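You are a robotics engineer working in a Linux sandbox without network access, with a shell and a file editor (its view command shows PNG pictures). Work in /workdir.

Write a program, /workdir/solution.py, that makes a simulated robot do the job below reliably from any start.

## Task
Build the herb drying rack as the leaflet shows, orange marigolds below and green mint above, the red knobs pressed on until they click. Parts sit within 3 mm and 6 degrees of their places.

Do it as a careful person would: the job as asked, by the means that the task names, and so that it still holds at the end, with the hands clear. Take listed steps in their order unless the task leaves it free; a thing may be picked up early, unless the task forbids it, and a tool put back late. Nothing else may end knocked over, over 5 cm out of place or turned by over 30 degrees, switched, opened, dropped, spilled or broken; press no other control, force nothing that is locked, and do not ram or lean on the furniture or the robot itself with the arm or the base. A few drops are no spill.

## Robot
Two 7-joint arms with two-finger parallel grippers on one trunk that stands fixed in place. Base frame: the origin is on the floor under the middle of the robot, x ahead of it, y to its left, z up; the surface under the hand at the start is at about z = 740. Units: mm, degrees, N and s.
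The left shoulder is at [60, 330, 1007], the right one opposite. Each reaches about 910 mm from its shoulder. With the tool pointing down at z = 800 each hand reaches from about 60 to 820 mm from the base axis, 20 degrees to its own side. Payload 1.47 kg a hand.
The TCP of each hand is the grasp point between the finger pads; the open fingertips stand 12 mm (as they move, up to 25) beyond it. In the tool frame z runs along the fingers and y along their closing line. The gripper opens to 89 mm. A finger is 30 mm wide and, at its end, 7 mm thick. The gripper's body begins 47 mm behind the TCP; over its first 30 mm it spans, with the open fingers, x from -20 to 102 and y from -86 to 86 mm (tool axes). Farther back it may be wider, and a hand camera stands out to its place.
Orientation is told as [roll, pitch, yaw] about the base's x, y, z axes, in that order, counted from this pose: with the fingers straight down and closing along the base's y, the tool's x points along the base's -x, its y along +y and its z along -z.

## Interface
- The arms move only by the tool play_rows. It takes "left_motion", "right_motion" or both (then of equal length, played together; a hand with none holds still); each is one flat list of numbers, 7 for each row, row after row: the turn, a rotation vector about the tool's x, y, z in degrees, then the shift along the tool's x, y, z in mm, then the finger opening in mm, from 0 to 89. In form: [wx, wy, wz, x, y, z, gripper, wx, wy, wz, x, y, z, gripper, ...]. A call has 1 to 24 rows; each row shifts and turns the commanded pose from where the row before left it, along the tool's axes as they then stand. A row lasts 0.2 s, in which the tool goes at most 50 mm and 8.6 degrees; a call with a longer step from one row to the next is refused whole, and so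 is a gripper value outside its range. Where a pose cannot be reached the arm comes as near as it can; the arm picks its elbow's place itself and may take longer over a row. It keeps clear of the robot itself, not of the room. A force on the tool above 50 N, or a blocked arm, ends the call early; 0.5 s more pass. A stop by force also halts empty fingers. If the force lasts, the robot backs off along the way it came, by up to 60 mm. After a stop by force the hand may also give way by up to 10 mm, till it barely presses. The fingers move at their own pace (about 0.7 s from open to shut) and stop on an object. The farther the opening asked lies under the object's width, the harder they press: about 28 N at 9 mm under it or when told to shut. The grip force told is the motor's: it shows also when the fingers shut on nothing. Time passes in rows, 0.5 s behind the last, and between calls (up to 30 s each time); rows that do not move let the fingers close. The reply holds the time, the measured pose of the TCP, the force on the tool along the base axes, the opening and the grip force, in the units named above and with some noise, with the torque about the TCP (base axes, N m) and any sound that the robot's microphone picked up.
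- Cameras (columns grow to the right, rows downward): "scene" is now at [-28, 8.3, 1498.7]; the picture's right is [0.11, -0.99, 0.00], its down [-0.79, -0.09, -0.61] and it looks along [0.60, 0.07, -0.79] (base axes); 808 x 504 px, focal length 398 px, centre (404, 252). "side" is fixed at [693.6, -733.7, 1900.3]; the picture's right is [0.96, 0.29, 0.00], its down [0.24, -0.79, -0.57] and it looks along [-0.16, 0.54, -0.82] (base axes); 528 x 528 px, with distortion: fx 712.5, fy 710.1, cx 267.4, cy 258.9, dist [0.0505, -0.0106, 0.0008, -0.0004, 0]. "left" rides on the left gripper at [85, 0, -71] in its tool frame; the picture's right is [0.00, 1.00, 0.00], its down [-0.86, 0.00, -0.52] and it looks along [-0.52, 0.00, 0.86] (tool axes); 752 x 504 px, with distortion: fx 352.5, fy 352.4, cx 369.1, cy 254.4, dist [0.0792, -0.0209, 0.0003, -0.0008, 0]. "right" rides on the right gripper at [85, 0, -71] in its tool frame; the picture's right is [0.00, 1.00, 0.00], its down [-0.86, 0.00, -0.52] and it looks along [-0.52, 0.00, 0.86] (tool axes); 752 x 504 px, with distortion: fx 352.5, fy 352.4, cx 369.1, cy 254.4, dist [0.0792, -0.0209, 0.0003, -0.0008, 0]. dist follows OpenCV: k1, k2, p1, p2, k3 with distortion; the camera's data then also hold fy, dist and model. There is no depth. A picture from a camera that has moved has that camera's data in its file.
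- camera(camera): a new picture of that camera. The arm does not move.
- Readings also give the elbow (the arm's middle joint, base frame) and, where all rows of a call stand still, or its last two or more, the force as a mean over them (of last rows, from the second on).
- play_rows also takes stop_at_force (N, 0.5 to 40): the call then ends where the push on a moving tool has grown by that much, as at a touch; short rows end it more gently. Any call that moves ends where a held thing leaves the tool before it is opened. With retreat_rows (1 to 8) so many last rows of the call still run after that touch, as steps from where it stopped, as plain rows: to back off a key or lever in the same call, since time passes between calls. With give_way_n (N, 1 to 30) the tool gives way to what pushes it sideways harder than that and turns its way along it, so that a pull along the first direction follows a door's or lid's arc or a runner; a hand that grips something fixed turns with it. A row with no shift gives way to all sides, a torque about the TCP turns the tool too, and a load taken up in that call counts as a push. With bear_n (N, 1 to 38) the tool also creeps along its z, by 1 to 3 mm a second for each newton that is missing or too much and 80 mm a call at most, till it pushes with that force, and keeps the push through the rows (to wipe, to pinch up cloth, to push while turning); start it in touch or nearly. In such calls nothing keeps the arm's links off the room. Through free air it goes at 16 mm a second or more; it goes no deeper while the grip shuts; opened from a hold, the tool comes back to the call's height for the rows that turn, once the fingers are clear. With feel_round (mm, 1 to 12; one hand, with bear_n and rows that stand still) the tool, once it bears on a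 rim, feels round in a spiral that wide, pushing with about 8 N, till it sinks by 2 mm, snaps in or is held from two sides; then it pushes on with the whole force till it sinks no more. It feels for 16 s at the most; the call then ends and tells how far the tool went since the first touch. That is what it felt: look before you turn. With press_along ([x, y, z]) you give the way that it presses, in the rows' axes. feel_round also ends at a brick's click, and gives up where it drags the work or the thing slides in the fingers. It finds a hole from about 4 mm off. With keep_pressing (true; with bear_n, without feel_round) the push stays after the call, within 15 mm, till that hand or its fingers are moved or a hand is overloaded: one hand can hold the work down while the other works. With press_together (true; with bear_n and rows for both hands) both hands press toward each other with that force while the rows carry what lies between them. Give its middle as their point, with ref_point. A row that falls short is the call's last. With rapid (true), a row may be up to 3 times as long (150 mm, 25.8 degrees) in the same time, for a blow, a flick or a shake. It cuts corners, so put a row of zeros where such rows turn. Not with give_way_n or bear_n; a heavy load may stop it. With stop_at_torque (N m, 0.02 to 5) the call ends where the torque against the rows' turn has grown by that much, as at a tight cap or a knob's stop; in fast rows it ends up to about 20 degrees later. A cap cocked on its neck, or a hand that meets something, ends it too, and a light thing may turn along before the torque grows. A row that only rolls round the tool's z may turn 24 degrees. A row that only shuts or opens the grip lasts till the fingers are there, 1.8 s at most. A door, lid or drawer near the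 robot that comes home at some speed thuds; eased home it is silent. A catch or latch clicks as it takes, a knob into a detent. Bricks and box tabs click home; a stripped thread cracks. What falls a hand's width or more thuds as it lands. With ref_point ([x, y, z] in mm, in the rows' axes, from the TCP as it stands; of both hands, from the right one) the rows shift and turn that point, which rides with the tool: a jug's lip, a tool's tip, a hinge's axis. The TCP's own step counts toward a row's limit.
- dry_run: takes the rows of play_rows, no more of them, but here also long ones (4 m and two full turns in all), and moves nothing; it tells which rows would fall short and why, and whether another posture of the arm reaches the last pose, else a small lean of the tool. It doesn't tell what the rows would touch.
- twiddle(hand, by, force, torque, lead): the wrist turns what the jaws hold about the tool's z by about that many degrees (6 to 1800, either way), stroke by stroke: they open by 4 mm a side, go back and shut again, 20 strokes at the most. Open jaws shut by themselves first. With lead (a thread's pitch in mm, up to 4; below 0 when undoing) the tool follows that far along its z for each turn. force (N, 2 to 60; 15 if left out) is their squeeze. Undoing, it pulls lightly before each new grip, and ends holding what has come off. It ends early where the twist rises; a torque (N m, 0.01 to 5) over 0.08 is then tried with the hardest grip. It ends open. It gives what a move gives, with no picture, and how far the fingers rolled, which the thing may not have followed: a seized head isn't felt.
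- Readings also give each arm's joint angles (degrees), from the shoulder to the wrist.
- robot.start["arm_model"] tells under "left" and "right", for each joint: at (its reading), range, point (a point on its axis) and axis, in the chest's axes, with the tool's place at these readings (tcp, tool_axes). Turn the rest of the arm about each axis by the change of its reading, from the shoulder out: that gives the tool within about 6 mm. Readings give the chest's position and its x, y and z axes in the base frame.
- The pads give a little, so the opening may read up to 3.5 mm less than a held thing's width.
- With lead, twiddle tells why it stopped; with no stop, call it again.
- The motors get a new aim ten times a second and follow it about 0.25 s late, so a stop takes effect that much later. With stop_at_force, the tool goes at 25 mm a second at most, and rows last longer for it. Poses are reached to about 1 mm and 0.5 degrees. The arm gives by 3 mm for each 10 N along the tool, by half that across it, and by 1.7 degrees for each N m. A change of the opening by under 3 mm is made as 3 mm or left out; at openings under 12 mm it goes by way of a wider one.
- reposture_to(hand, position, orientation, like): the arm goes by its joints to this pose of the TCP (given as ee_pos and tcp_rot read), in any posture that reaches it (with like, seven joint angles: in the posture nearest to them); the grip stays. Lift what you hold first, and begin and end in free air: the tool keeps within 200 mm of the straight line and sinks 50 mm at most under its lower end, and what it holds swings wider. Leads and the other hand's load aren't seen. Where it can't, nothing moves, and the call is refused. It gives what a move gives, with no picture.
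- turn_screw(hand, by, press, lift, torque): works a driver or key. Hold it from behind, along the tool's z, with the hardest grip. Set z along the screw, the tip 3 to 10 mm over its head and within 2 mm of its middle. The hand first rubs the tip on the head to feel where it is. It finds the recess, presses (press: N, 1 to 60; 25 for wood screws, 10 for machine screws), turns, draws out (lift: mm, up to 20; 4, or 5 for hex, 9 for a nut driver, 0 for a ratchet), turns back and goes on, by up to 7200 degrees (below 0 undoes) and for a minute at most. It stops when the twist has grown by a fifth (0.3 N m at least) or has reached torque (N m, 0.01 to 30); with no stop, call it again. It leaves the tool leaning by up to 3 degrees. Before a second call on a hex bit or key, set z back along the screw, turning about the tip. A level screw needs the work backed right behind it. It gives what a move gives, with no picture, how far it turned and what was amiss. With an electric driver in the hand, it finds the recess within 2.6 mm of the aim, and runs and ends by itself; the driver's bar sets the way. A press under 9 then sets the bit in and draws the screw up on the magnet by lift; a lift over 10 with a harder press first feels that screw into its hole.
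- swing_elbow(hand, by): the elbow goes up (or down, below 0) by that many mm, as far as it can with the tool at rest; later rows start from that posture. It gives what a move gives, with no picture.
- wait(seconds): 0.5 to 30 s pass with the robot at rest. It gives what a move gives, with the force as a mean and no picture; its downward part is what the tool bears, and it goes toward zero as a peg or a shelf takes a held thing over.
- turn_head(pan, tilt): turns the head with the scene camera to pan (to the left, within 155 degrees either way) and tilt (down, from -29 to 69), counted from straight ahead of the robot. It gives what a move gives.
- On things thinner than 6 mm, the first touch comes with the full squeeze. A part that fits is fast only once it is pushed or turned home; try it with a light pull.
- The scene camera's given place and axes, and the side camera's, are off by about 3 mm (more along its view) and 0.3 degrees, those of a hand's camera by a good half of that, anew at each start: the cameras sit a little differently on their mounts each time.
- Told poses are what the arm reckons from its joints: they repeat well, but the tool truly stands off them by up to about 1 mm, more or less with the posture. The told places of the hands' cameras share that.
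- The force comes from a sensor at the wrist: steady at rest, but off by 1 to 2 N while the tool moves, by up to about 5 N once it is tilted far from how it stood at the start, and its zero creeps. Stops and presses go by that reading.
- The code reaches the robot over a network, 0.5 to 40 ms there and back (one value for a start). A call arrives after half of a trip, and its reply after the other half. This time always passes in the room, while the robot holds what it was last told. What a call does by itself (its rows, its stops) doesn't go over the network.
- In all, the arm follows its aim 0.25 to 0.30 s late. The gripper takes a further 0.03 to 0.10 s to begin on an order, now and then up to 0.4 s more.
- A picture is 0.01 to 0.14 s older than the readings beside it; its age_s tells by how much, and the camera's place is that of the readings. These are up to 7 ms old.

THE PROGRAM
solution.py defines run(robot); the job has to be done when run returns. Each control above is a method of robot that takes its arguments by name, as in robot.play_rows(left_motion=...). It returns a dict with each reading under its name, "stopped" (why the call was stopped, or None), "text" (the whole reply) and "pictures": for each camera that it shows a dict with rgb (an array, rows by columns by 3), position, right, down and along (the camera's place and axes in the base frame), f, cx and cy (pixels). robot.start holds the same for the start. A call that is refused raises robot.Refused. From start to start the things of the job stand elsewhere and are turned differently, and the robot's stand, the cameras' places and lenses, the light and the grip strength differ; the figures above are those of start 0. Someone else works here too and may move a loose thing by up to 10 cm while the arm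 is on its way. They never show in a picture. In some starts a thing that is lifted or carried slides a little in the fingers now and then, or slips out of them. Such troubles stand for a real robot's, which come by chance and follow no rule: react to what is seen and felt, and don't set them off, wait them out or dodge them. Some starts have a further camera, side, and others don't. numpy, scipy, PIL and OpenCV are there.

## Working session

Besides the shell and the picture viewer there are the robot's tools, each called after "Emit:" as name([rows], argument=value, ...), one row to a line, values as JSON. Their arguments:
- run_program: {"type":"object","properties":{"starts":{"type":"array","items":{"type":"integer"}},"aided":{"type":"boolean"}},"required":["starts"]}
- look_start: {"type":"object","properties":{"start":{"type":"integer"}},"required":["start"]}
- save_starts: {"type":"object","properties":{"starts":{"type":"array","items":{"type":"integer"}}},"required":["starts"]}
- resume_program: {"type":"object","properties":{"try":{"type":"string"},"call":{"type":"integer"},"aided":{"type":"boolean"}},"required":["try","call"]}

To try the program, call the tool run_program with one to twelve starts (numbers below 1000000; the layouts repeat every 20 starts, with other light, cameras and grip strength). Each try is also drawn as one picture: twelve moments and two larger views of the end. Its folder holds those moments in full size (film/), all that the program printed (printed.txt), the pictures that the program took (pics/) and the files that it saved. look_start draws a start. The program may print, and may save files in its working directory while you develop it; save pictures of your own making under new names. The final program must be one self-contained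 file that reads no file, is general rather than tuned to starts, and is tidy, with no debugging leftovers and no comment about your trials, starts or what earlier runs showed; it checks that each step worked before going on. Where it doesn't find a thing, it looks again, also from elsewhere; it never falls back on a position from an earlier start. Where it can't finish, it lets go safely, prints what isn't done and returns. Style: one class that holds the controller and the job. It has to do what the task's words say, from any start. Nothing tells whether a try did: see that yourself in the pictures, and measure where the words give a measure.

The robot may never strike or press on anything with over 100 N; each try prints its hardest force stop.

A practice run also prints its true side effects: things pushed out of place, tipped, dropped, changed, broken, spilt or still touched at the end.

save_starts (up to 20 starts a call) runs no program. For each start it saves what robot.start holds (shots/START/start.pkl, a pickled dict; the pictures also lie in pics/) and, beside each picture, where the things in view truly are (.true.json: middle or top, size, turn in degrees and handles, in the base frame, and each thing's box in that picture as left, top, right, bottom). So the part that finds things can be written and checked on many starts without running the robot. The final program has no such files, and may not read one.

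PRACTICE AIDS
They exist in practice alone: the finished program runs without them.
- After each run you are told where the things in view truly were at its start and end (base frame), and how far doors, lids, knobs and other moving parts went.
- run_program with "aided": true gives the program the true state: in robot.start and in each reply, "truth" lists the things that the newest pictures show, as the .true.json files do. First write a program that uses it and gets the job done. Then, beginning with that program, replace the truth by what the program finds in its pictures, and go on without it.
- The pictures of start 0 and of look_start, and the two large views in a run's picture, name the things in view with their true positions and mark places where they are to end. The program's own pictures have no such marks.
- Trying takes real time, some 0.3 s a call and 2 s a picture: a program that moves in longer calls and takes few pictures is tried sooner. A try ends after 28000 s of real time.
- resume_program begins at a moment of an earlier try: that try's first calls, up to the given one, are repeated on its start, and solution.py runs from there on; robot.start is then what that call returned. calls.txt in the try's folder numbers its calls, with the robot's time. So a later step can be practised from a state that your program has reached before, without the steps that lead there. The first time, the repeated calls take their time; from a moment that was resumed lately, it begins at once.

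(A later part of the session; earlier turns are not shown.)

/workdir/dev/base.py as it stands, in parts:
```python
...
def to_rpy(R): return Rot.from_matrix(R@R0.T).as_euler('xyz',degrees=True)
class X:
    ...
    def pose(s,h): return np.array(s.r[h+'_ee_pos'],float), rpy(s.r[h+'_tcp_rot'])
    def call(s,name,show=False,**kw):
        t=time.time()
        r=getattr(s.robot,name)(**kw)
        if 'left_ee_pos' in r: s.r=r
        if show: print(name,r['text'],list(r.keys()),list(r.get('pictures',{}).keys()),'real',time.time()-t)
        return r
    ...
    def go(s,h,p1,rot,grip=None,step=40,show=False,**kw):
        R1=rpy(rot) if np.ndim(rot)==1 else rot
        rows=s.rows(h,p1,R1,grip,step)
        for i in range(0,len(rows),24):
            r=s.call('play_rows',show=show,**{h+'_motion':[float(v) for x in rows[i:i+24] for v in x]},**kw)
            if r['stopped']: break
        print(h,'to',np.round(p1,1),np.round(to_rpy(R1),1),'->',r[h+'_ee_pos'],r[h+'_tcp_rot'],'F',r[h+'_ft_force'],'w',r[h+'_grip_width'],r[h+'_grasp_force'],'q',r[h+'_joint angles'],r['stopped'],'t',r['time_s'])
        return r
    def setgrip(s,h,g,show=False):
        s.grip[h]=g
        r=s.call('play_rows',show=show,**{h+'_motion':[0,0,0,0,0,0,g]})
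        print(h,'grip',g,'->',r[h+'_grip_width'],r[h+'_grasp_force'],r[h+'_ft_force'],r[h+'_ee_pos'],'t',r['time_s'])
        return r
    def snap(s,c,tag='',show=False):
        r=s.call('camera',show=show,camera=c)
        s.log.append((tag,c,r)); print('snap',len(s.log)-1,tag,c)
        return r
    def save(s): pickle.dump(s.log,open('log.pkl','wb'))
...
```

```bash
cd /workdir; ls runs/002_start0 runs/002_start0/pics | head -60; sed -n 2,200p runs/002_start0/printed.txt | cut -c1-700 | head -120; head -5 runs/002_start0/calls.txt | cut -c1-200
```

```text
runs/002_start0:
calls.txt
film
film.png
log.pkl
pics
printed.txt
solution.py

runs/002_start0/pics:
000_left.json
000_left.png
000_right.json
000_right.png
000_scene.json
000_scene.png
000_side.json
000_side.png
002_right.json
002_right.png
006_right.json
006_right.png
008_right.json
008_right.png
011_right.json
011_right.png
013_right.json
013_right.png
017_scene.json
017_scene.png
019_left.json
019_left.png
029_right.json
029_right.png
031_right.json
031_right.png
035_left.json
035_left.png
037_left.json
037_left.png
041_left.json
041_left.png
044_left.json
044_left.png
051_right.json
051_right.png
053_right.json
053_right.png
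['Refused', 'start']
play_rows time_s: 1.7
left_ee_pos: [429.5, 318.0, 1023.5]
left_tcp_rot: [0.1, -0.1, 0.1]
left_ft_force: [0.0, 0.0, -0.1]
left_ft_torque: [0.0, 0.0, 0.0]
left_grip_width: 88.8
left_grasp_force: 0.0
left_joint angles: [75.3, -44.6, -54.2, 126.1, -35.0, 84.9, -145.8]
left_elbow: [55.1, 519.0, 1237.0]
right_ee_pos: [400.2, -114.4, 899.7]
right_tcp_rot: [-0.1, 0.1, 0.0]
right_ft_force: [0.0, -0.1, 0.0]
right_ft_torque: [0.02, 0.0, 0.0]
right_grip_width: 88.8
right_grasp_force: 0.0
right_joint angles: [43.3, -7.6, -10.7, 137.0, -1.8, 50.7, -146.2]
right_elbow: [75.9, -328.9, 1303.9]
right joints allow a turn about the tool's z of: [320.0, -30.0]
chest position: [-0.1, -0.1, 1007.1]
chest axes: [[1.0, 0.0, 0.0], [0.0, 1.0, 0.0], [0.0, 0.0, 1.0]]
head pan, tilt: [6.4, 52.6] ['stopped', 'text', 'time_s', 'left_ee_pos', 'left_tcp_rot', 'left_ft_force', 'left_ft_torque', 'left_grip_width', 'left_grasp_force', 'left_joint angles', 'left_elbow', 'right_ee_pos', 'right_tcp_rot', 'right_ft_force', 'right_ft_torque', 'right_grip_width', 'right_grasp_force', 'right_joint angles', 'right_elbow', "right joints allow a turn about the tool's z of", 'chest position', 'chest axes', 'head pan, tilt', 'truth', 'pictures'] [] real 2.0735342502593994
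right to [ 400 -114  900] [0. 0. 0.] -> [400.2, -114.4, 899.7] [-0.1, 0.1, 0.0] F [0.0, -0.1, 0.0] w 88.8 0.0 q [43.3, -7.6, -10.7, 137.0, -1.8, 50.7, -146.2] None t 1.7
camera taken ['stopped', 'text', 'taken', 'truth', 'pictures'] ['right'] real 1.643174171447754
snap 0 long right
dry_run every row is in reach ['stopped', 'text', 'every row is in reach', 'truth', 'pictures'] [] real 0.25896692276000977
dry_run right hand would fall short: row 1, 2 (row 1: joint 2, 7 at its end (1 is at the shoulder); short by 1.0 mm and 5.0 degrees; another posture of the arm reaches the last pose) ['stopped', 'text', 'right hand would fall short', 'truth', 'pictures'] [] real 1.3140735626220703
right to [ 417 -114  860] [0. 0. 0.] -> [417.7, -114.1, 859.9] [0.0, 0.1, -0.1] F [-0.2, -0.4, -0.3] w 88.8 0.0 q [42.5, -0.6, -11.4, 136.9, -0.2, 43.9, -148.7] None t 2.8
snap 1 long right
right to [ 417 -114  800] [0. 0. 0.] -> [417.1, -113.2, 800.4] [0.0, 0.1, -0.1] F [0.1, -0.3, -0.3] w 88.8 0.0 q [41.9, 7.4, -10.5, 139.4, 2.5, 33.4, -150.5] None t 3.8
snap 2 long right
play_rows time_s: 5.3
left_ee_pos: [429.5, 318.0, 1023.5]
left_tcp_rot: [0.1, -0.1, 0.1]
left_ft_force: [0.0, 0.0, 0.1]
left_mean force: [-0.08, -0.05, 0.17]
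left_ft_torque: [0.0, 0.0, 0.0]
left_grip_width: 88.8
left_grasp_force: 0.1
left_joint angles: [75.3, -44.6, -54.2, 126.1, -35.0, 84.9, -145.8]
left_elbow: [55.1, 519.0, 1237.0]
right_ee_pos: [416.6, -113.6, 800.4]
right_tcp_rot: [0.0, -0.2, -0.1]
right_ft_force: [-0.4, -0.2, 0.1]
right_mean force: [-0.22, -0.22, -0.03]
right_ft_torque: [0.02, -0.05, 0.0]
right_grip_width: 20.8
right_grasp_force: 27.9
right_joint angles: [42.0, 7.2, -10.5, 139.8, 2.2, 33.0, -150.2]
right_elbow: [131.9, -277.9, 1291.2]
right joints allow a turn about the tool's z of: [360.0, -20.0]
chest position: [-0.1, -0.1, 1007.1]
chest axes: [[1.0, 0.0, 0.0], [0.0, 1.0, 0.0], [0.0, 0.0, 1.0]]
head pan, tilt: [6.4, 52.6] ['stopped', 'text', 'time_s', 'left_ee_pos', 'left_tcp_rot', 'left_ft_force', 'left_mean force', 'left_ft_torque', 'left_grip_width', 'left_grasp_force', 'left_joint angles', 'left_elbow', 'right_ee_pos', 'right_tcp_rot', 'right_ft_force', 'right_mean force', 'right_ft_torque', 'right_grip_width', 'right_grasp_force', 'right_joint angles', 'right_elbow', "right joints allow a turn about the tool's z of", 'chest position', 'chest axes', 'head pan, tilt', 'truth', 'pictures'] [] real 1.95017409324646
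right grip 0 -> 20.8 27.9 [-0.4, -0.2, 0.1] [416.6, -113.6, 800.4] t 5.3
snap 3 long held right
right to [ 417 -114 1000] [0. 0. 0.] -> [416.5, -114.3, 999.6] [0.0, -0.2, -0.1] F [-0.4, -0.4, -0.3] w 20.8 28.1 q [41.0, -11.6, -9.0, 123.7, -2.1, 67.5, -147.0] None t 6.9
snap 4 long held right
right to [ 450  -20 1020] [80.  0.  0.] -> [449.0, -19.0, 1019.8] [80.1, 0.1, 0.5] F [-0.1, -0.4, -0.3] w 20.8 27.4 q [111.5, -75.1, -83.9, 143.3, 6.7, 15.8, -175.3] None t 9.8
left to [ 450  190 1060] [0. 0. 0.] -> [449.7, 190.3, 1060.3] [0.1, 0.0, 0.2] F [0.4, 0.1, -0.1] w 88.8 0.0 q [91.2, -28.0, -57.2, 113.8, -23.6, 82.9, -139.4] None t 11.2
snap 5 show scene
left to [ 500  130 1000] [-50.   0.   0.] -> [500.1, 128.9, 999.8] [-50.2, 0.2, -0.2] F [0.3, -1.2, -1.0] w 88.8 0.1 q [101.4, -56.7, -80.5, 128.8, -11.9, 44.5, -155.5] None t 13.4
snap 6 under left
left to [ 450  250 1000] [0. 0. 0.] -> [450.1, 251.2, 999.7] [0.1, -0.4, 0.0] F [0.0, -0.1, -0.3] w 88.8 0.1 q [81.0, -32.7, -57.7, 125.8, -28.5, 74.7, -144.0] None t 15.4
right to [ 417 -114  950] [0. 0. 0.] -> [416.9, -113.9, 950.8] [-0.2, 0.1, -0.2] F [0.8, 0.0, -0.3] w 20.8 28.1 q [95.9, -18.4, -60.2, 128.6, -18.1, 62.3, -134.0] None t 18.2
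right to [ 417 -114  806] [0. 0. 0.] -> [417.0, -114.0, 805.4] [0.4, 0.1, 0.1] F [-0.3, -0.1, -0.6] w 20.8 28.0 q [95.0, 14.6, -62.9, 138.8, 22.9, 36.5, -165.9] None t 19.6
play_rows time_s: 21.2
left_ee_pos: [450.2, 250.6, 999.7]
left_tcp_rot: [0.1, -0.3, 0.0]
left_ft_force: [-0.1, 0.0, -0.2]
left_ft_torque: [0.0, -0.02, 0.0]
left_grip_width: 88.8
left_grasp_force: 0.1
left_joint angles: [81.2, -32.6, -57.8, 125.7, -28.4, 74.8, -144.1]
left_elbow: [83.2, 468.9, 1269.0]
right_ee_pos: [417.0, -112.9, 800.5]
right_tcp_rot: [-0.1, 0.0, 0.2]
right_ft_force: [-0.4, -0.2, 0.2]
right_ft_torque: [0.03, -0.09, 0.0]
right_grip_width: 20.8
right_grasp_force: 28.2
right_joint angles: [93.9, 15.9, -61.4, 138.5, 23.9, 36.1, -166.4]
right_elbow: [99.2, -223.0, 1282.0]
right joints allow a turn about the tool's z of: [360.0, -10.0]
chest position: [-0.1, -0.1, 1007.1]
chest axes: [[1.0, 0.0, 0.0], [0.0, 1.0, 0.0], [0.0, 0.0, 1.0]]
head pan, tilt: [6.4, 52.6]
stopped in row 5 (right hand): the force on the tool changed by as much as was asked; the commanded pose now lies on the row's line, as far along as the tool got ['stopped', 'text', 'time_s', 'left_ee_pos', 'left_tcp_rot', 'left_ft_force', 'left_ft_torque', 'left_grip_width', 'left_grasp_force', 'left_joint angles', 'left_elbow', 'right_ee_pos', 'right_tcp_rot', 'right_ft_force', 'right_ft_torque', 'right_grip_width', 'right_grasp_force', 'right_joint angles', 'right_elbow', "right joints allow a turn about the tool's z of", 'chest position', 'chest axes', 'head pan, tilt', 'stopped in row 5 (right hand)', 'truth', 'pictures'] [] real 2.423403263092041
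right to [ 417 -114  795] [0. 0. 0.] -> [417.0, -112.9, 800.5] [-0.1, 0.0, 0.2] F [-0.4, -0.2, 0.2] w 20.8 28.2 q [93.9, 15.9, -61.4, 138.5, 23.9, 36.1, -166.4] stopped in row 5 (right hand): the force on the tool changed by as much as was asked; the commanded pose now lies on the row's line, as far along as the tool got t 21.2
right grip 60 -> 59.6 0.0 [-0.6, -0.3, 0.1] [417.0, -112.9, 800.4] t 22.4
right to [ 417 -114  900] [0. 0. 0.] -> [417.0, -114.1, 899.7] [0.3, 0.1, -0.3] F [-0.5, 0.0, -0.3] w 59.6 0.2 q [100.9, -13.7, -67.9, 134.0, -15.7, 52.2, -136.4] None t 23.6
right to [ 560 -150  850] [0. 0. 0.] -> [559.9, -150.9, 850.6] [-0.2, 0.0, -0.1] F [-0.4, -0.2, -0.3] w 88.8 0.1 q [59.0, 25.8, -43.2, 111.2, 22.1, 51.6, -175.3] None t 25.3
snap 7 screen right
right to [540 -90 800] [0. 0. 0.] -> [540.3, -90.0, 800.5] [-0.3, -0.1, -0.2] F [-0.3, -0.4, -0.3] w 88.8 0.0 q [58.1, 30.3, -34.1, 111.5, 23.1, 45.1, -168.8] None t 26.6
snap 8 screen right
right to [540 -90 900] [0. 0. 0.] -> [539.4, -90.0, 900.1] [0.4, -0.1, 0.4] F [-0.3, -0.1, 0.0] w 88.8 0.1 q [61.5, 20.2, -39.0, 107.5, 15.3, 57.2, -164.4] None t 27.8
left to [560 200 850] [0. 0. 0.] -> [560.2, 199.7, 850.3] [-0.1, 0.1, 0.0] F [0.1, -0.5, 0.0] w 88.8 0.1 q [139.3, -32.5, -118.3, 113.6, -34.9, 55.1, -141.5] None t 29.4
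snap 9 base left
left to [540 225 800] [0. 0. 0.] -> [539.1, 225.1, 799.8] [-0.2, -0.1, -0.1] F [-0.3, -0.2, -0.4] w 88.8 0.0 q [136.2, -34.2, -120.9, 121.2, -40.8, 47.3, -139.5] None t 30.5
snap 10 base left
left to [540 225 900] [0. 0. 0.] -> [540.6, 224.4, 899.6] [0.3, -0.1, 0.0] F [-0.2, 0.0, -0.4] w 88.8 0.0 q [126.6, -23.9, -108.0, 117.0, -27.3, 58.3, -147.8] None t 31.7
left to [441 300 900] [0. 0. 0.] -> [441.0, 299.5, 900.7] [-0.2, -0.1, 0.0] F [0.0, -0.3, -0.2] w 88.8 0.1 q [72.5, -28.0, -64.5, 139.6, -30.1, 57.0, -151.7] None t 33.1
left to [441 300 810] [0. 0. 0.] -> [440.2, 301.4, 809.9] [0.0, 0.3, 0.1] F [0.1, -0.4, 0.4] w 88.8 0.0 q [94.5, -15.2, -92.2, 145.4, -25.7, 37.1, -156.6] None t 34.3
snap 11 short left
left to [441 300 785] [0. 0. 0.] -> [441.4, 299.6, 785.3] [0.1, -0.2, -0.1] F [-0.2, 0.0, 0.2] w 88.8 0.1 q [108.9, -16.4, -107.5, 145.7, -30.2, 32.7, -153.4] None t 35.1
snap 12 short left
left grip 0 -> 20.8 28.1 [-0.2, -0.2, 0.1] [441.4, 300.0, 785.3] t 36.6
left grip 89 -> 88.4 0.1 [-0.2, -0.2, 0.0] [441.4, 300.0, 785.3] t 38.0
left to [441 300 900] [0. 0. 0.] -> [441.2, 299.3, 900.0] [0.0, -0.1, 0.0] F [-0.2, 0.0, -0.1] w 88.4 0.2 q [72.0, -27.2, -64.0, 139.6, -29.4, 56.7, -152.1] None t 39.2
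right to [ 427 -281  900] [0. 0. 0.] -> [426.6, -281.1, 899.7] [0.0, -0.3, -0.1] F [-0.5, -0.1, -0.1] w 88.8 0.0 q [55.4, -20.6, -46.3, 143.1, -18.7, 52.6, -157.4] None t 41.1
right to [ 427 -281  768] [0. 0. 0.] -> [427.9, -280.7, 768.5] [-0.1, 0.1, -0.1] F [-0.3, -0.1, 0.1] w 88.8 0.0 q [22.0, 5.8, -13.9, 149.4, 3.0, 25.1, -174.5] None t 42.9
snap 13 knob right
right grip 0 -> 23.6 27.5 [-0.5, -0.1, 0.2] [427.6, -280.8, 768.4] t 44.4
snap 14 knob right
right grip 60 -> 60.0 0.0 [-0.5, -0.1, 0.3] [427.7, -280.8, 768.4] t 45.6
right to [ 427 -281  900] [0. 0. 0.] -> [426.3, -281.4, 899.8] [-0.1, 0.1, -0.1] F [-0.4, 0.0, -0.4] w 60.0 0.1 q [21.4, -14.4, -13.4, 143.3, -4.4, 50.9, -168.8] None t 47.0
1 1.7 s play_rows
2 1.7 s camera
3 1.8 s dry_run
4 1.8 s dry_run
5 2.8 s play_rows
```

```bash
cd /workdir; cat > dev/mont.py <<'E'
import sys
from PIL import Image
def mont(files,cols,out='/tmp/m.png',scale=1,crop=None):
    ims=[Image.open(f).convert('RGB') for f in files]
    if crop: ims=[i.crop(crop) for i in ims]
    ims=[i.resize((int(i.width*scale),int(i.height*scale)),Image.LANCZOS) for i in ims]
    w=max(i.width for i in ims);h=max(i.height for i in ims)
    W=Image.new('RGB',(w*cols,h*((len(ims)+cols-1)//cols)))
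    for j,i in enumerate(ims): W.paste(i,((j%cols)*w,(j//cols)*h))
    W.save(out)
if __name__=='__main__':
    mont(sys.argv[3:],int(sys.argv[1]),scale=float(sys.argv[2]))
E
cd runs/002_start0/pics; python3 /workdir/dev/mont.py 2 1 006_right.png 008_right.png 013_right.png 019_left.png 031_right.png 037_left.png 044_left.png 053_right.png
```

```text
(no output)
```

View /tmp/m.png

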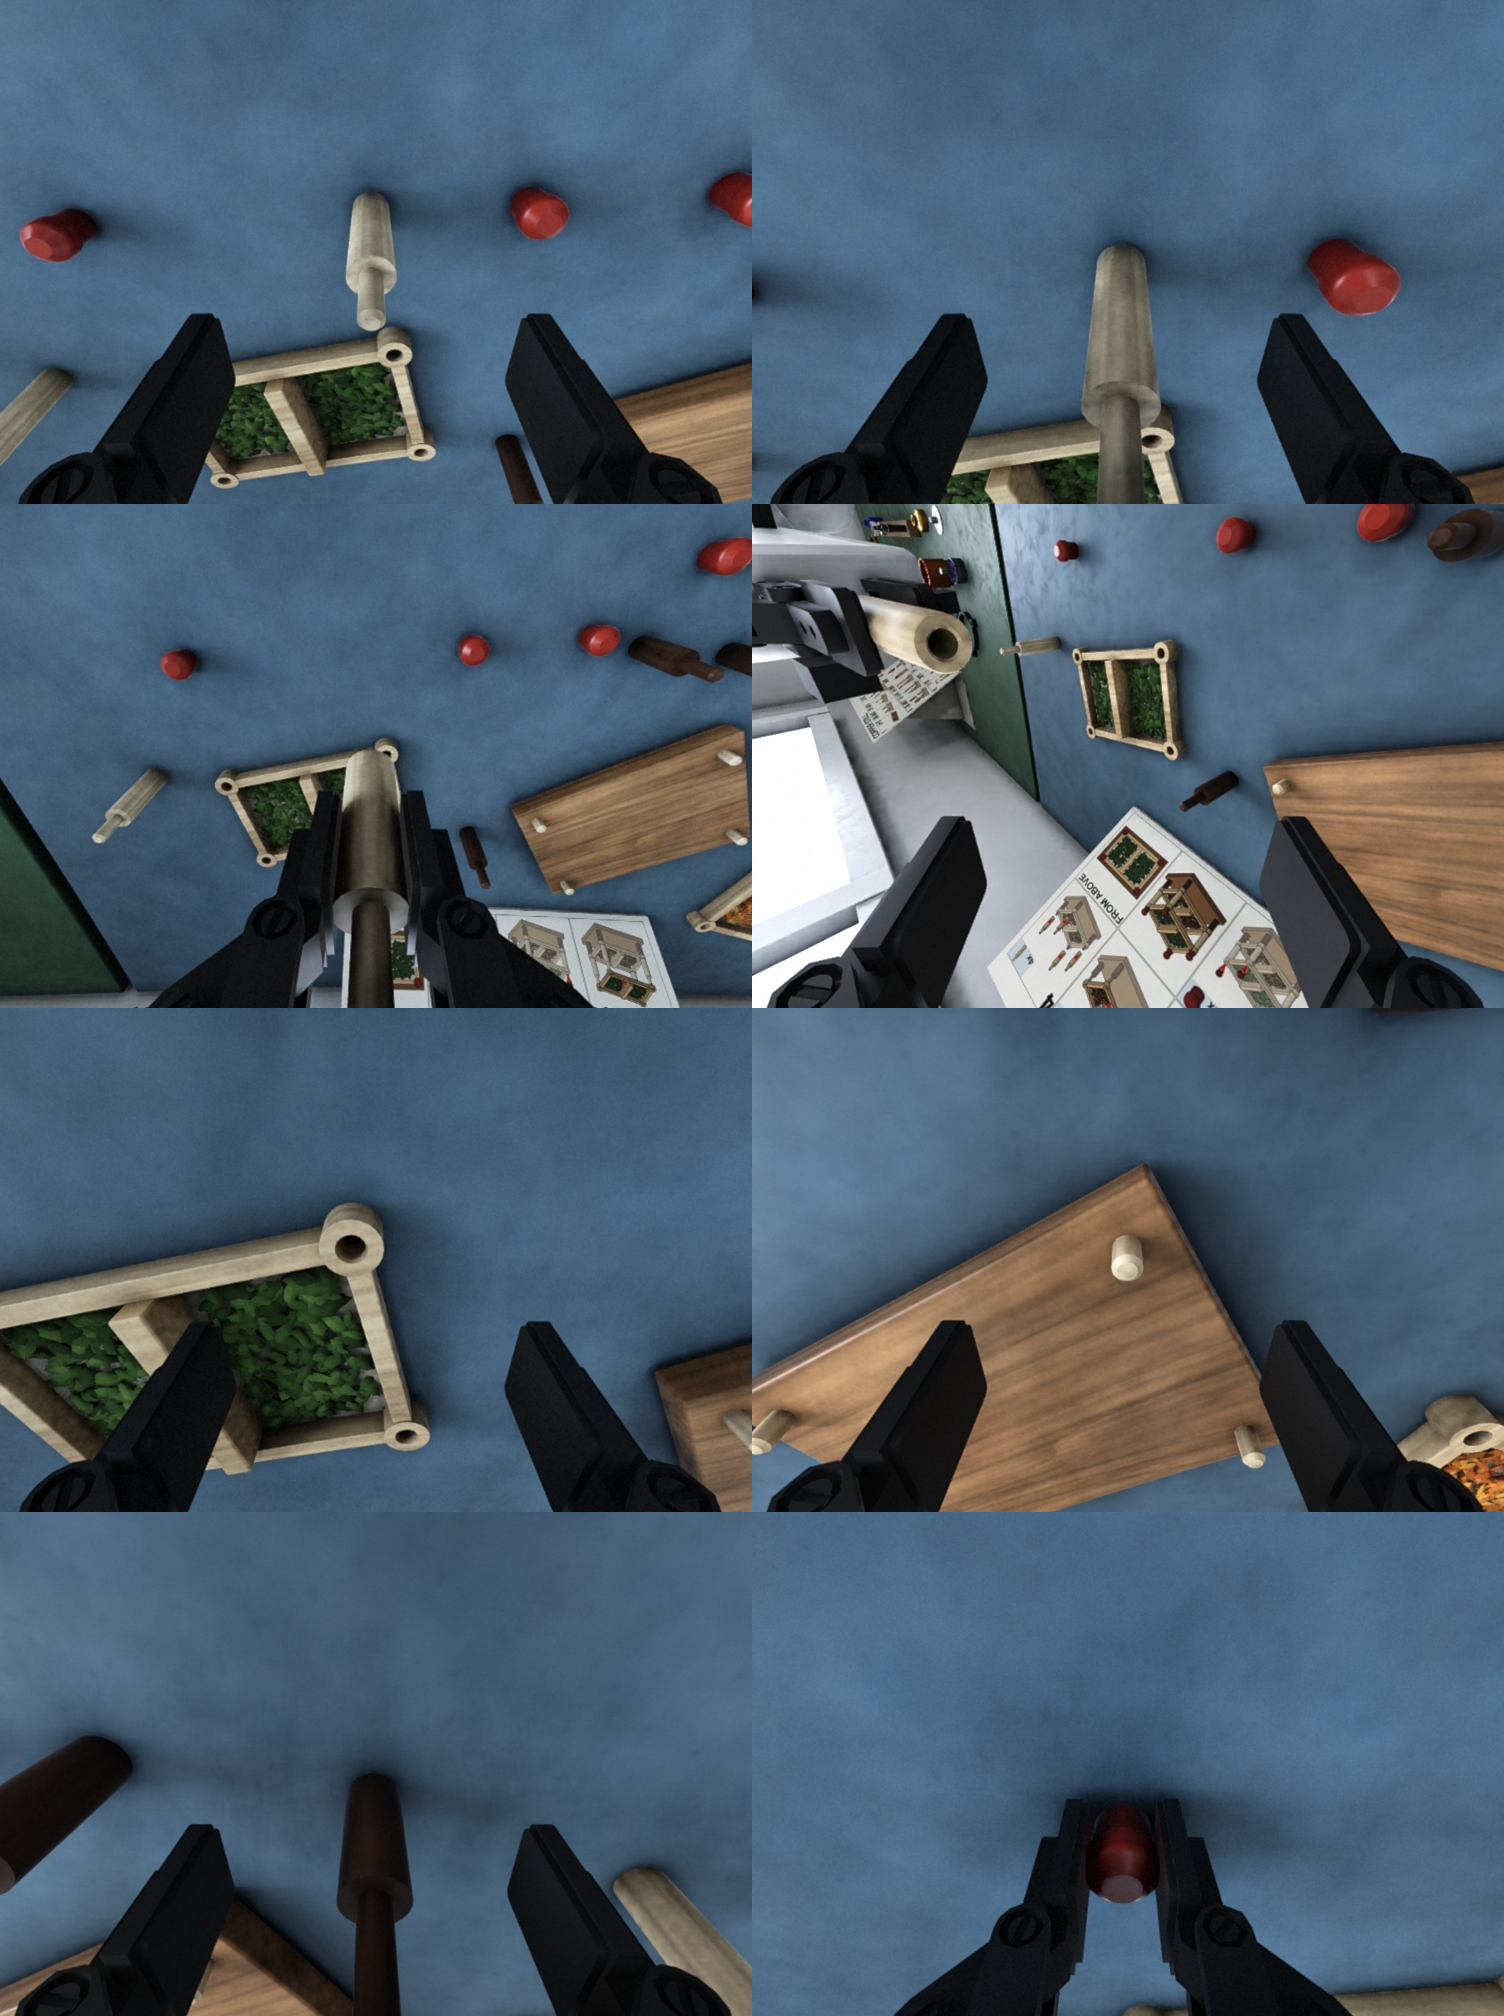

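```bash
cd /workdir; cd runs/002_start0/pics; python3 -c "
from PIL import Image
W=Image.new('RGB',(1500,1000))
for j,(f,b) in enumerate([('019_left.png',(130,80,230,180)),('031_right.png',(300,185,400,285)),('037_left.png',(325,200,425,300)),('006_right.png',(320,240,420,340)),('008_right.png',(550,225,650,325)),('006_right.png',(5,185,105,285))]):
    W.paste(Image.open(f).crop(b).resize((500,500),Image.BICUBIC),((j%3)*500,(j//3)*500))
W.save('/tmp/m.png')"
```

```text
(no output)
```

View /tmp/m.png

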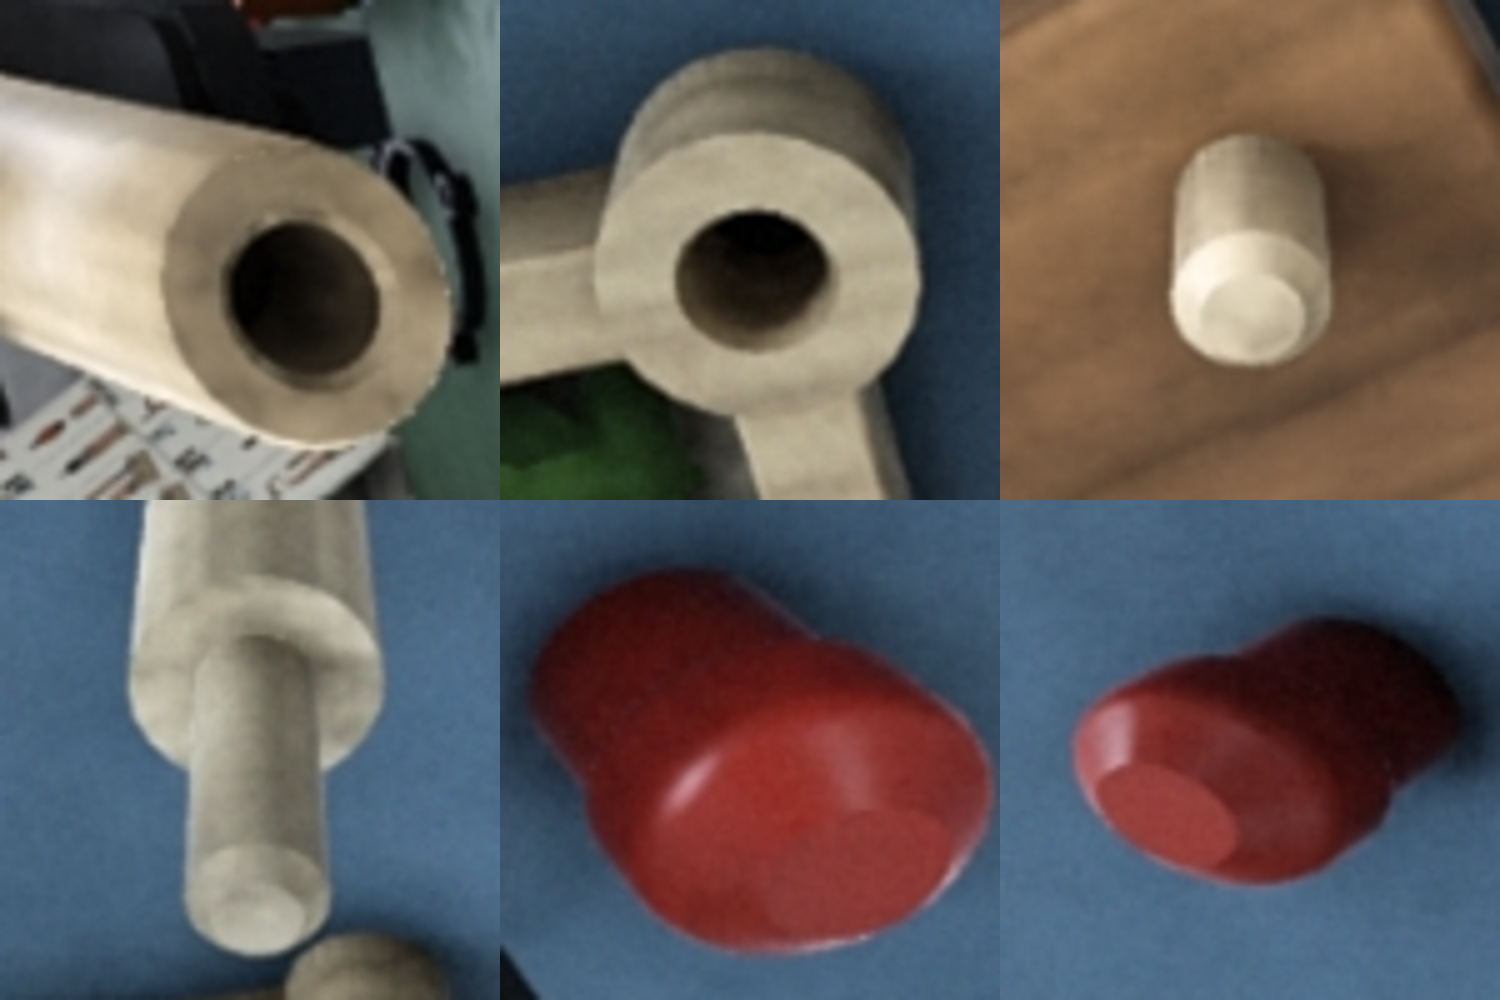

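```bash
cd /workdir; cat dev/base.py > solution.py; cat >> solution.py <<'E'
def look_R(along, up):
    # tool rotation whose camera looks along 'along', picture's down opposite to 'up'
    a=np.array(along,float); a/=np.linalg.norm(a); d=-np.array(up,float); d-=a*(a@d); d/=np.linalg.norm(d); r=np.cross(d,a)
    C=np.array([[0,1,0],[-.856,0,-.517],[-.517,0,.856]]).T
    return np.c_[r,d,a]@C.T
def run(robot):
    x=X(robot)
    def rep(h,p,rot,like=None):
        kw=dict(hand=h,position=[float(v) for v in p],orientation=[float(v) for v in rot])
        if like: kw['like']=like
        try:
            r=x.call('reposture_to',**kw); print('repost',h,p,rot,r[h+'_ee_pos'],r[h+'_tcp_rot'],r[h+'_joint angles'],r['time_s'],r['stopped'])
        except robot.Refused as e: print('refused',e)
    h='right'
    # left camera looks horizontally along -y at (450,-60,1000)
    R=look_R([0,-1,0],[0,0,-1]); cam=np.array([450,70,985.]); p=cam-R@np.array([85,0,-71.])
    print(p,to_rpy(R))
    R=look_R([0,-1,0],[0,0,1]); p=cam-R@np.array([85,0,-71.])
    print(p,to_rpy(R))
    rep('left',p,to_rpy(R))
    for name,xy,z in (('long',(417,-114),815),('short',(641,7),800),('knob',(427,-281),772)):
        x.go(h,[*xy,920],[0,0,0],grip=60); x.go(h,[*xy,z],[0,0,0]); x.setgrip(h,0)
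        x.go(h,[*xy,920],[0,0,0])
        x.go(h,[450,-150,1020],[0,0,0])
        x.go(h,[450,-90,1000+(z-790)*.6],[0,0,-70]); x.snap('left',name); x.log[-1]+=(dict(x.r),)
        x.go(h,[450,-110,1040],[0,0,-90]);
        x.go(h,[450,-110,1040],[45,0,0]); x.snap('left',name+' under'); x.log[-1]+=(dict(x.r),)
        x.go(h,[450,-150,1020],[0,0,0])
        x.go(h,[*xy,920],[0,0,0]); x.go(h,[*xy,z+5],[0,0,0]); x.go(h,[*xy,z-5],[0,0,0],step=2,stop_at_force=3); x.setgrip(h,60); x.go(h,[*xy,920],[0,0,0])
    # screen by its bar
    x.go(h,[596,-170,900],[0,0,0],grip=45)
    x.go(h,[596,-170,900],[0,0,13],grip=45)
    x.go(h,[596,-170,800],[0,0,13],grip=45); x.snap(h,'screen')
    x.go(h,[596,-170,780],[0,0,13],grip=45)
    x.go(h,[596,-170,750],[0,0,13],step=3,stop_at_force=4)
    p,R=x.pose(h)
    x.go(h,p+[0,0,8],[0,0,13]); x.setgrip(h,0); x.snap(h,'screen held')
    x.go(h,[596,-170,900],[0,0,13]); x.snap(h,'screen held')
    x.go(h,[450,-220,1010],[0,0,0]); x.snap('left','screen side'); x.log[-1]+=(dict(x.r),)
    x.go(h,[450,-200,1080],[0,0,0]); x.snap('left','screen under'); x.log[-1]+=(dict(x.r),)
    x.go(h,[596,-170,900],[0,0,13]); x.go(h,p+[0,0,14],[0,0,13]); x.go(h,p,[0,0,13],step=2,stop_at_force=3); x.setgrip(h,45); x.go(h,[596,-170,900],[0,0,13])
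    x.save()
E
```

```text
(no output)
```

Emit:
run_program(starts=[0], aided=true)

```text
start 0: the program ran to its end; ended at 93 s after 69 calls; force stops 0; side effects: none; picture: runs/003_start0/film.png
truly, at the start (base frame, mm): drying rack base middle [609.0, 178.0, 758.0], turned 120.0 degrees; marigold screen middle [727.0, 424.0, 753.0], turned 161.0 degrees; mint screen middle [596.0, -170.0, 753.0], turned -77.0 degrees; short post middle [418.0, 125.0, 780.0], turned -42.0 degrees; long post middle [489.0, 419.0, 789.0], turned -121.0 degrees; short post middle [425.0, 202.0, 780.0], turned 36.0 degrees; long post middle [417.0, -114.0, 789.0], turned -104.0 degrees; short post middle [441.0, 300.0, 780.0], turned -68.0 degrees; long post middle [548.0, 418.0, 789.0], turned -113.0 degrees; short post middle [641.0, 7.0, 780.0], turned 88.0 degrees; long post middle [555.0, -347.0, 789.0], turned -56.0 degrees; post knob middle [427.0, -281.0, 754.0], turned 136.0 degrees; post knob middle [407.0, 79.0, 754.0], turned -176.0 degrees; post knob middle [350.0, 149.0, 754.0], turned 32.0 degrees; post knob middle [414.0, -25.0, 754.0], turned 168.0 degrees
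truly, at the end (base frame, mm): drying rack base middle [609.0, 178.0, 758.0], turned 120.0 degrees; marigold screen middle [727.0, 424.0, 753.0], turned 161.0 degrees; mint screen middle [597.0, -169.0, 753.0], turned -77.0 degrees; short post middle [418.0, 125.0, 780.0], turned -42.0 degrees; long post middle [489.0, 419.0, 789.0], turned -121.0 degrees; short post middle [425.0, 202.0, 780.0], turned 36.0 degrees; long post middle [417.0, -114.0, 789.0], turned -104.0 degrees; short post middle [441.0, 300.0, 780.0], turned -68.0 degrees; long post middle [548.0, 418.0, 789.0], turned -113.0 degrees; short post middle [641.0, 7.0, 780.0], turned 88.0 degrees; long post middle [555.0, -347.0, 789.0], turned -56.0 degrees; post knob middle [426.0, -281.0, 754.0], turned 135.0 degrees; post knob middle [407.0, 79.0, 754.0], turned -176.0 degrees; post knob middle [350.0, 149.0, 754.0], turned 32.0 degrees; post knob middle [414.0, -25.0, 754.0], turned 168.0 degrees; leaflet middle [876.0, 59.0, 873.0], turned -92.0 degrees
 0.0, 12.9] F [-0.4, -0.2, 0.2] w 45.2 0.0 q [147.5, -48.5, -120.3, 103.3, -49.1, 58.7, -145.8] None t 76.3
snap 6 screen right
right to [ 596 -170  780] [ 0.  0. 13.] -> [596.5, -170.2, 779.7] [0.0, 0.0, 12.9] F [-0.1, 0.0, -0.1] w 45.2 0.1 q [148.3, -50.5, -121.9, 103.3, -51.2, 57.0, -144.9] None t 77.1
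right to [ 596 -170  750] [ 0.  0. 13.] -> [596.8, -169.7, 766.4] [0.0, 0.0, 12.9] F [-0.5, 0.0, 0.4] w 45.2 0.1 q [149.0, -52.0, -122.9, 103.1, -52.8, 56.1, -144.1] stopped in row 7 (right hand): the force on the tool changed by as much as was asked; the commanded pose now lies on the row's line, as far along as the tool got t 79.1
right to [ 596.8 -169.7  774.4] [ 0.  0. 13.] -> [596.0, -170.0, 774.1] [0.0, -0.1, 12.9] F [-0.6, -0.2, 0.0] w 45.2 0.0 q [148.4, -51.3, -122.0, 103.4, -52.3, 56.8, -144.3] None t 79.9
right grip 0 -> 14.0 27.9 [-0.5, 0.1, 0.0] [596.1, -169.9, 774.3] t 81.1
snap 7 screen held right
right to [ 596 -170  900] [ 0.  0. 13.] -> [595.4, -170.8, 899.6] [0.0, 0.0, 12.9] F [-0.4, -0.5, -1.0] w 14.0 27.5 q [142.7, -41.5, -111.0, 99.3, -41.5, 69.2, -149.9] None t 82.5
snap 8 screen held right
right to [ 450 -220 1010] [0. 0. 0.] -> [450.6, -220.0, 1010.1] [0.0, -0.3, 0.5] F [-0.5, -0.2, -0.9] w 14.0 28.1 q [89.5, -33.6, -60.2, 122.7, -29.6, 77.2, -139.4] None t 84.2
snap 9 screen side left
right to [ 450 -200 1080] [0. 0. 0.] -> [450.2, -200.4, 1080.5] [0.0, 0.4, 0.0] F [0.1, -0.4, -0.6] w 14.0 27.8 q [92.0, -29.3, -57.1, 110.5, -24.1, 87.1, -140.0] None t 85.2
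snap 10 screen under left
right to [ 596 -170  900] [ 0.  0. 13.] -> [597.6, -171.1, 899.8] [0.2, -0.2, 12.6] F [-0.6, -0.4, -0.7] w 14.0 27.9 q [143.9, -39.6, -113.5, 99.3, -39.1, 67.7, -151.2] None t 87.2
right to [ 596.8 -169.7  780.4] [ 0.  0. 13.] -> [596.1, -169.6, 780.4] [-0.3, -0.2, 13.2] F [-0.7, -0.1, -1.0] w 14.0 27.9 q [150.1, -48.3, -124.4, 103.7, -48.9, 55.4, -146.1] None t 88.5
right to [ 596.8 -169.7  766.4] [ 0.  0. 13.] -> [596.6, -168.6, 773.8] [0.0, 0.0, 13.1] F [-0.6, 0.0, -0.2] w 14.0 27.8 q [150.3, -49.4, -124.7, 103.4, -49.5, 55.2, -145.8] stopped in row 7 (right hand): the force on the tool changed by as much as was asked; the commanded pose now lies on the row's line, as far along as the tool got t 90.4
right grip 45 -> 45.2 0.0 [-0.3, -0.4, -0.1] [596.6, -168.5, 773.7] t 91.6
right to [ 596 -170  900] [ 0.  0. 13.] -> [596.8, -171.1, 899.9] [0.0, 0.2, 13.1] F [-0.4, -0.6, -0.6] w 45.2 0.1 q [144.4, -39.5, -113.9, 99.0, -38.8, 68.2, -151.8] None t 93.0
```

```bash
cd /workdir/runs/003_start0; head -24 printed.txt | cut -c1-220; cd pics; ls *.png | tr '\n' ' '; python3 /workdir/dev/mont.py 3 0.8 $(ls *.png | grep -v ^000)
```

```text
[ 450.     -34.721 1021.053] [  0.         -58.86920085 -90.        ]
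[450.    -34.721 948.947] [-180.           58.86920085  -90.        ]
refused it found no way there; nothing moved
right to [ 417 -114  920] [0. 0. 0.] -> [417.7, -114.7, 919.8] [0.0, 0.1, -0.1] F [0.1, -0.1, 0.0] w 60.0 0.0 q [42.8, -6.7, -11.5, 132.3, -1.6, 54.3, -147.6] None t 1.7
right to [ 417 -114  815] [0. 0. 0.] -> [416.3, -113.0, 814.8] [-0.1, 0.1, 0.0] F [-0.3, -0.1, -0.2] w 60.0 0.2 q [42.2, 5.2, -10.7, 139.1, 1.6, 35.9, -149.8] None t 2.9
right grip 0 -> 20.8 27.7 [-0.3, -0.1, 0.2] [416.3, -113.1, 815.0] t 4.1
right to [ 417 -114  920] [0. 0. 0.] -> [416.1, -114.2, 919.8] [-0.1, 0.0, 0.0] F [0.1, -0.3, -0.5] w 20.8 28.4 q [41.4, -6.9, -10.0, 132.6, -1.5, 54.3, -147.6] None t 5.3
right to [ 450 -150 1020] [0. 0. 0.] -> [450.3, -150.5, 1020.0] [0.0, 0.1, 0.0] F [0.0, -0.4, -0.6] w 20.8 28.3 q [38.3, -9.5, -12.7, 118.1, -2.2, 71.2, -153.5] None t 6.5
right to [ 450.  -90. 1015.] [  0.   0. -70.] -> [450.7, -89.5, 1015.3] [0.4, 0.0, -69.9] F [-0.6, -0.3, 0.0] w 20.8 27.8 q [36.7, -3.9, -4.9, 113.4, -0.4, 70.1, -78.1] None t 8.9
snap 0 long left
right to [ 450 -110 1040] [  0.   0. -90.] -> [450.0, -110.3, 1040.5] [0.0, 0.1, -90.0] F [-0.1, 0.0, -0.6] w 20.8 28.4 q [34.7, -6.2, -5.1, 111.7, -0.5, 74.5, -60.3] None t 10.1
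right to [ 450 -110 1040] [45.  0.  0.] -> [450.0, -109.9, 1039.5] [44.8, 0.1, 0.0] F [0.2, -0.2, 0.2] w 20.8 28.1 q [72.6, -27.5, -53.6, 132.5, 26.0, 51.1, -174.9] None t 13.3
snap 1 long under left
right to [ 450 -150 1020] [0. 0. 0.] -> [450.1, -150.4, 1019.9] [0.0, 0.0, 0.0] F [-0.1, -0.2, -0.1] w 20.8 27.6 q [65.7, -12.0, -37.6, 118.1, -7.7, 71.6, -148.8] None t 15.3
right to [ 417 -114  920] [0. 0. 0.] -> [416.8, -113.7, 920.2] [0.0, 0.0, 0.0] F [-0.3, -0.2, -0.3] w 20.8 27.8 q [66.8, -8.2, -34.7, 132.4, -5.7, 54.5, -144.3] None t 16.5
right to [ 417 -114  820] [0. 0. 0.] -> [417.5, -114.3, 820.1] [0.0, 0.0, 0.0] F [0.0, -0.3, -0.2] w 20.8 27.8 q [65.6, 5.3, -34.3, 138.8, 5.1, 36.9, -152.6] None t 17.7
right to [ 417 -114  810] [0. 0. 0.] -> [416.7, -113.7, 815.1] [0.0, 0.0, 0.0] F [-0.1, -0.2, -0.5] w 20.8 27.6 q [65.3, 6.1, -33.8, 139.1, 5.9, 35.9, -153.1] stopped in row 6 (right hand): the force on the tool changed 
right grip 60 -> 59.6 0.1 [-0.4, -0.1, -0.4] [416.7, -113.8, 815.1] t 20.6
right to [ 417 -114  920] [0. 0. 0.] -> [416.7, -114.6, 919.7] [0.1, -0.1, 0.0] F [-0.5, 0.1, -0.6] w 59.6 0.1 q [64.4, -8.1, -32.4, 132.6, -5.3, 54.2, -144.7] None t 21.8
right to [641   7 920] [0. 0. 0.] -> [641.4, 7.1, 919.7] [0.0, 0.2, 0.0] F [-0.1, -0.2, 0.2] w 59.6 0.1 q [44.4, 48.1, -27.0, 58.1, 20.2, 78.0, -158.7] None t 23.8
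right to [641   7 800] [0. 0. 0.] -> [641.7, 7.5, 800.7] [0.1, 0.0, 0.0] F [-0.2, 0.2, 0.1] w 59.6 0.1 q [45.9, 54.1, -25.9, 68.0, 23.5, 62.8, -161.2] None t 25.0
right grip 0 -> 20.8 27.8 [-0.3, 0.0, -0.1] [641.4, 7.3, 799.3] t 26.2
right to [641   7 920] [0. 0. 0.] -> [640.0, 7.0, 920.8] [0.1, -0.1, -0.1] F [-0.2, -0.2, -0.4] w 20.8 27.9 q [45.4, 47.5, -28.0, 59.4, 20.8, 77.3, -159.0] None t 27.6
right to [ 450 -150 1020] [0. 0. 0.] -> [449.6, -149.2, 1019.4] [0.0, -0.2, 0.0] F [-0.5, 0.0, -0.2] w 20.8 27.7 q [61.9, -11.6, -34.0, 118.4, -6.9, 71.2, -149.3] None t 29.6
000_left.png 000_right.png 000_scene.png 000_side.png 009_left.png 013_left.png 029_left.png 032_left.png 049_left.png 053_left.png 066_right.png 071_right.png 074_right.png 076_left.png 078_left.png 
```

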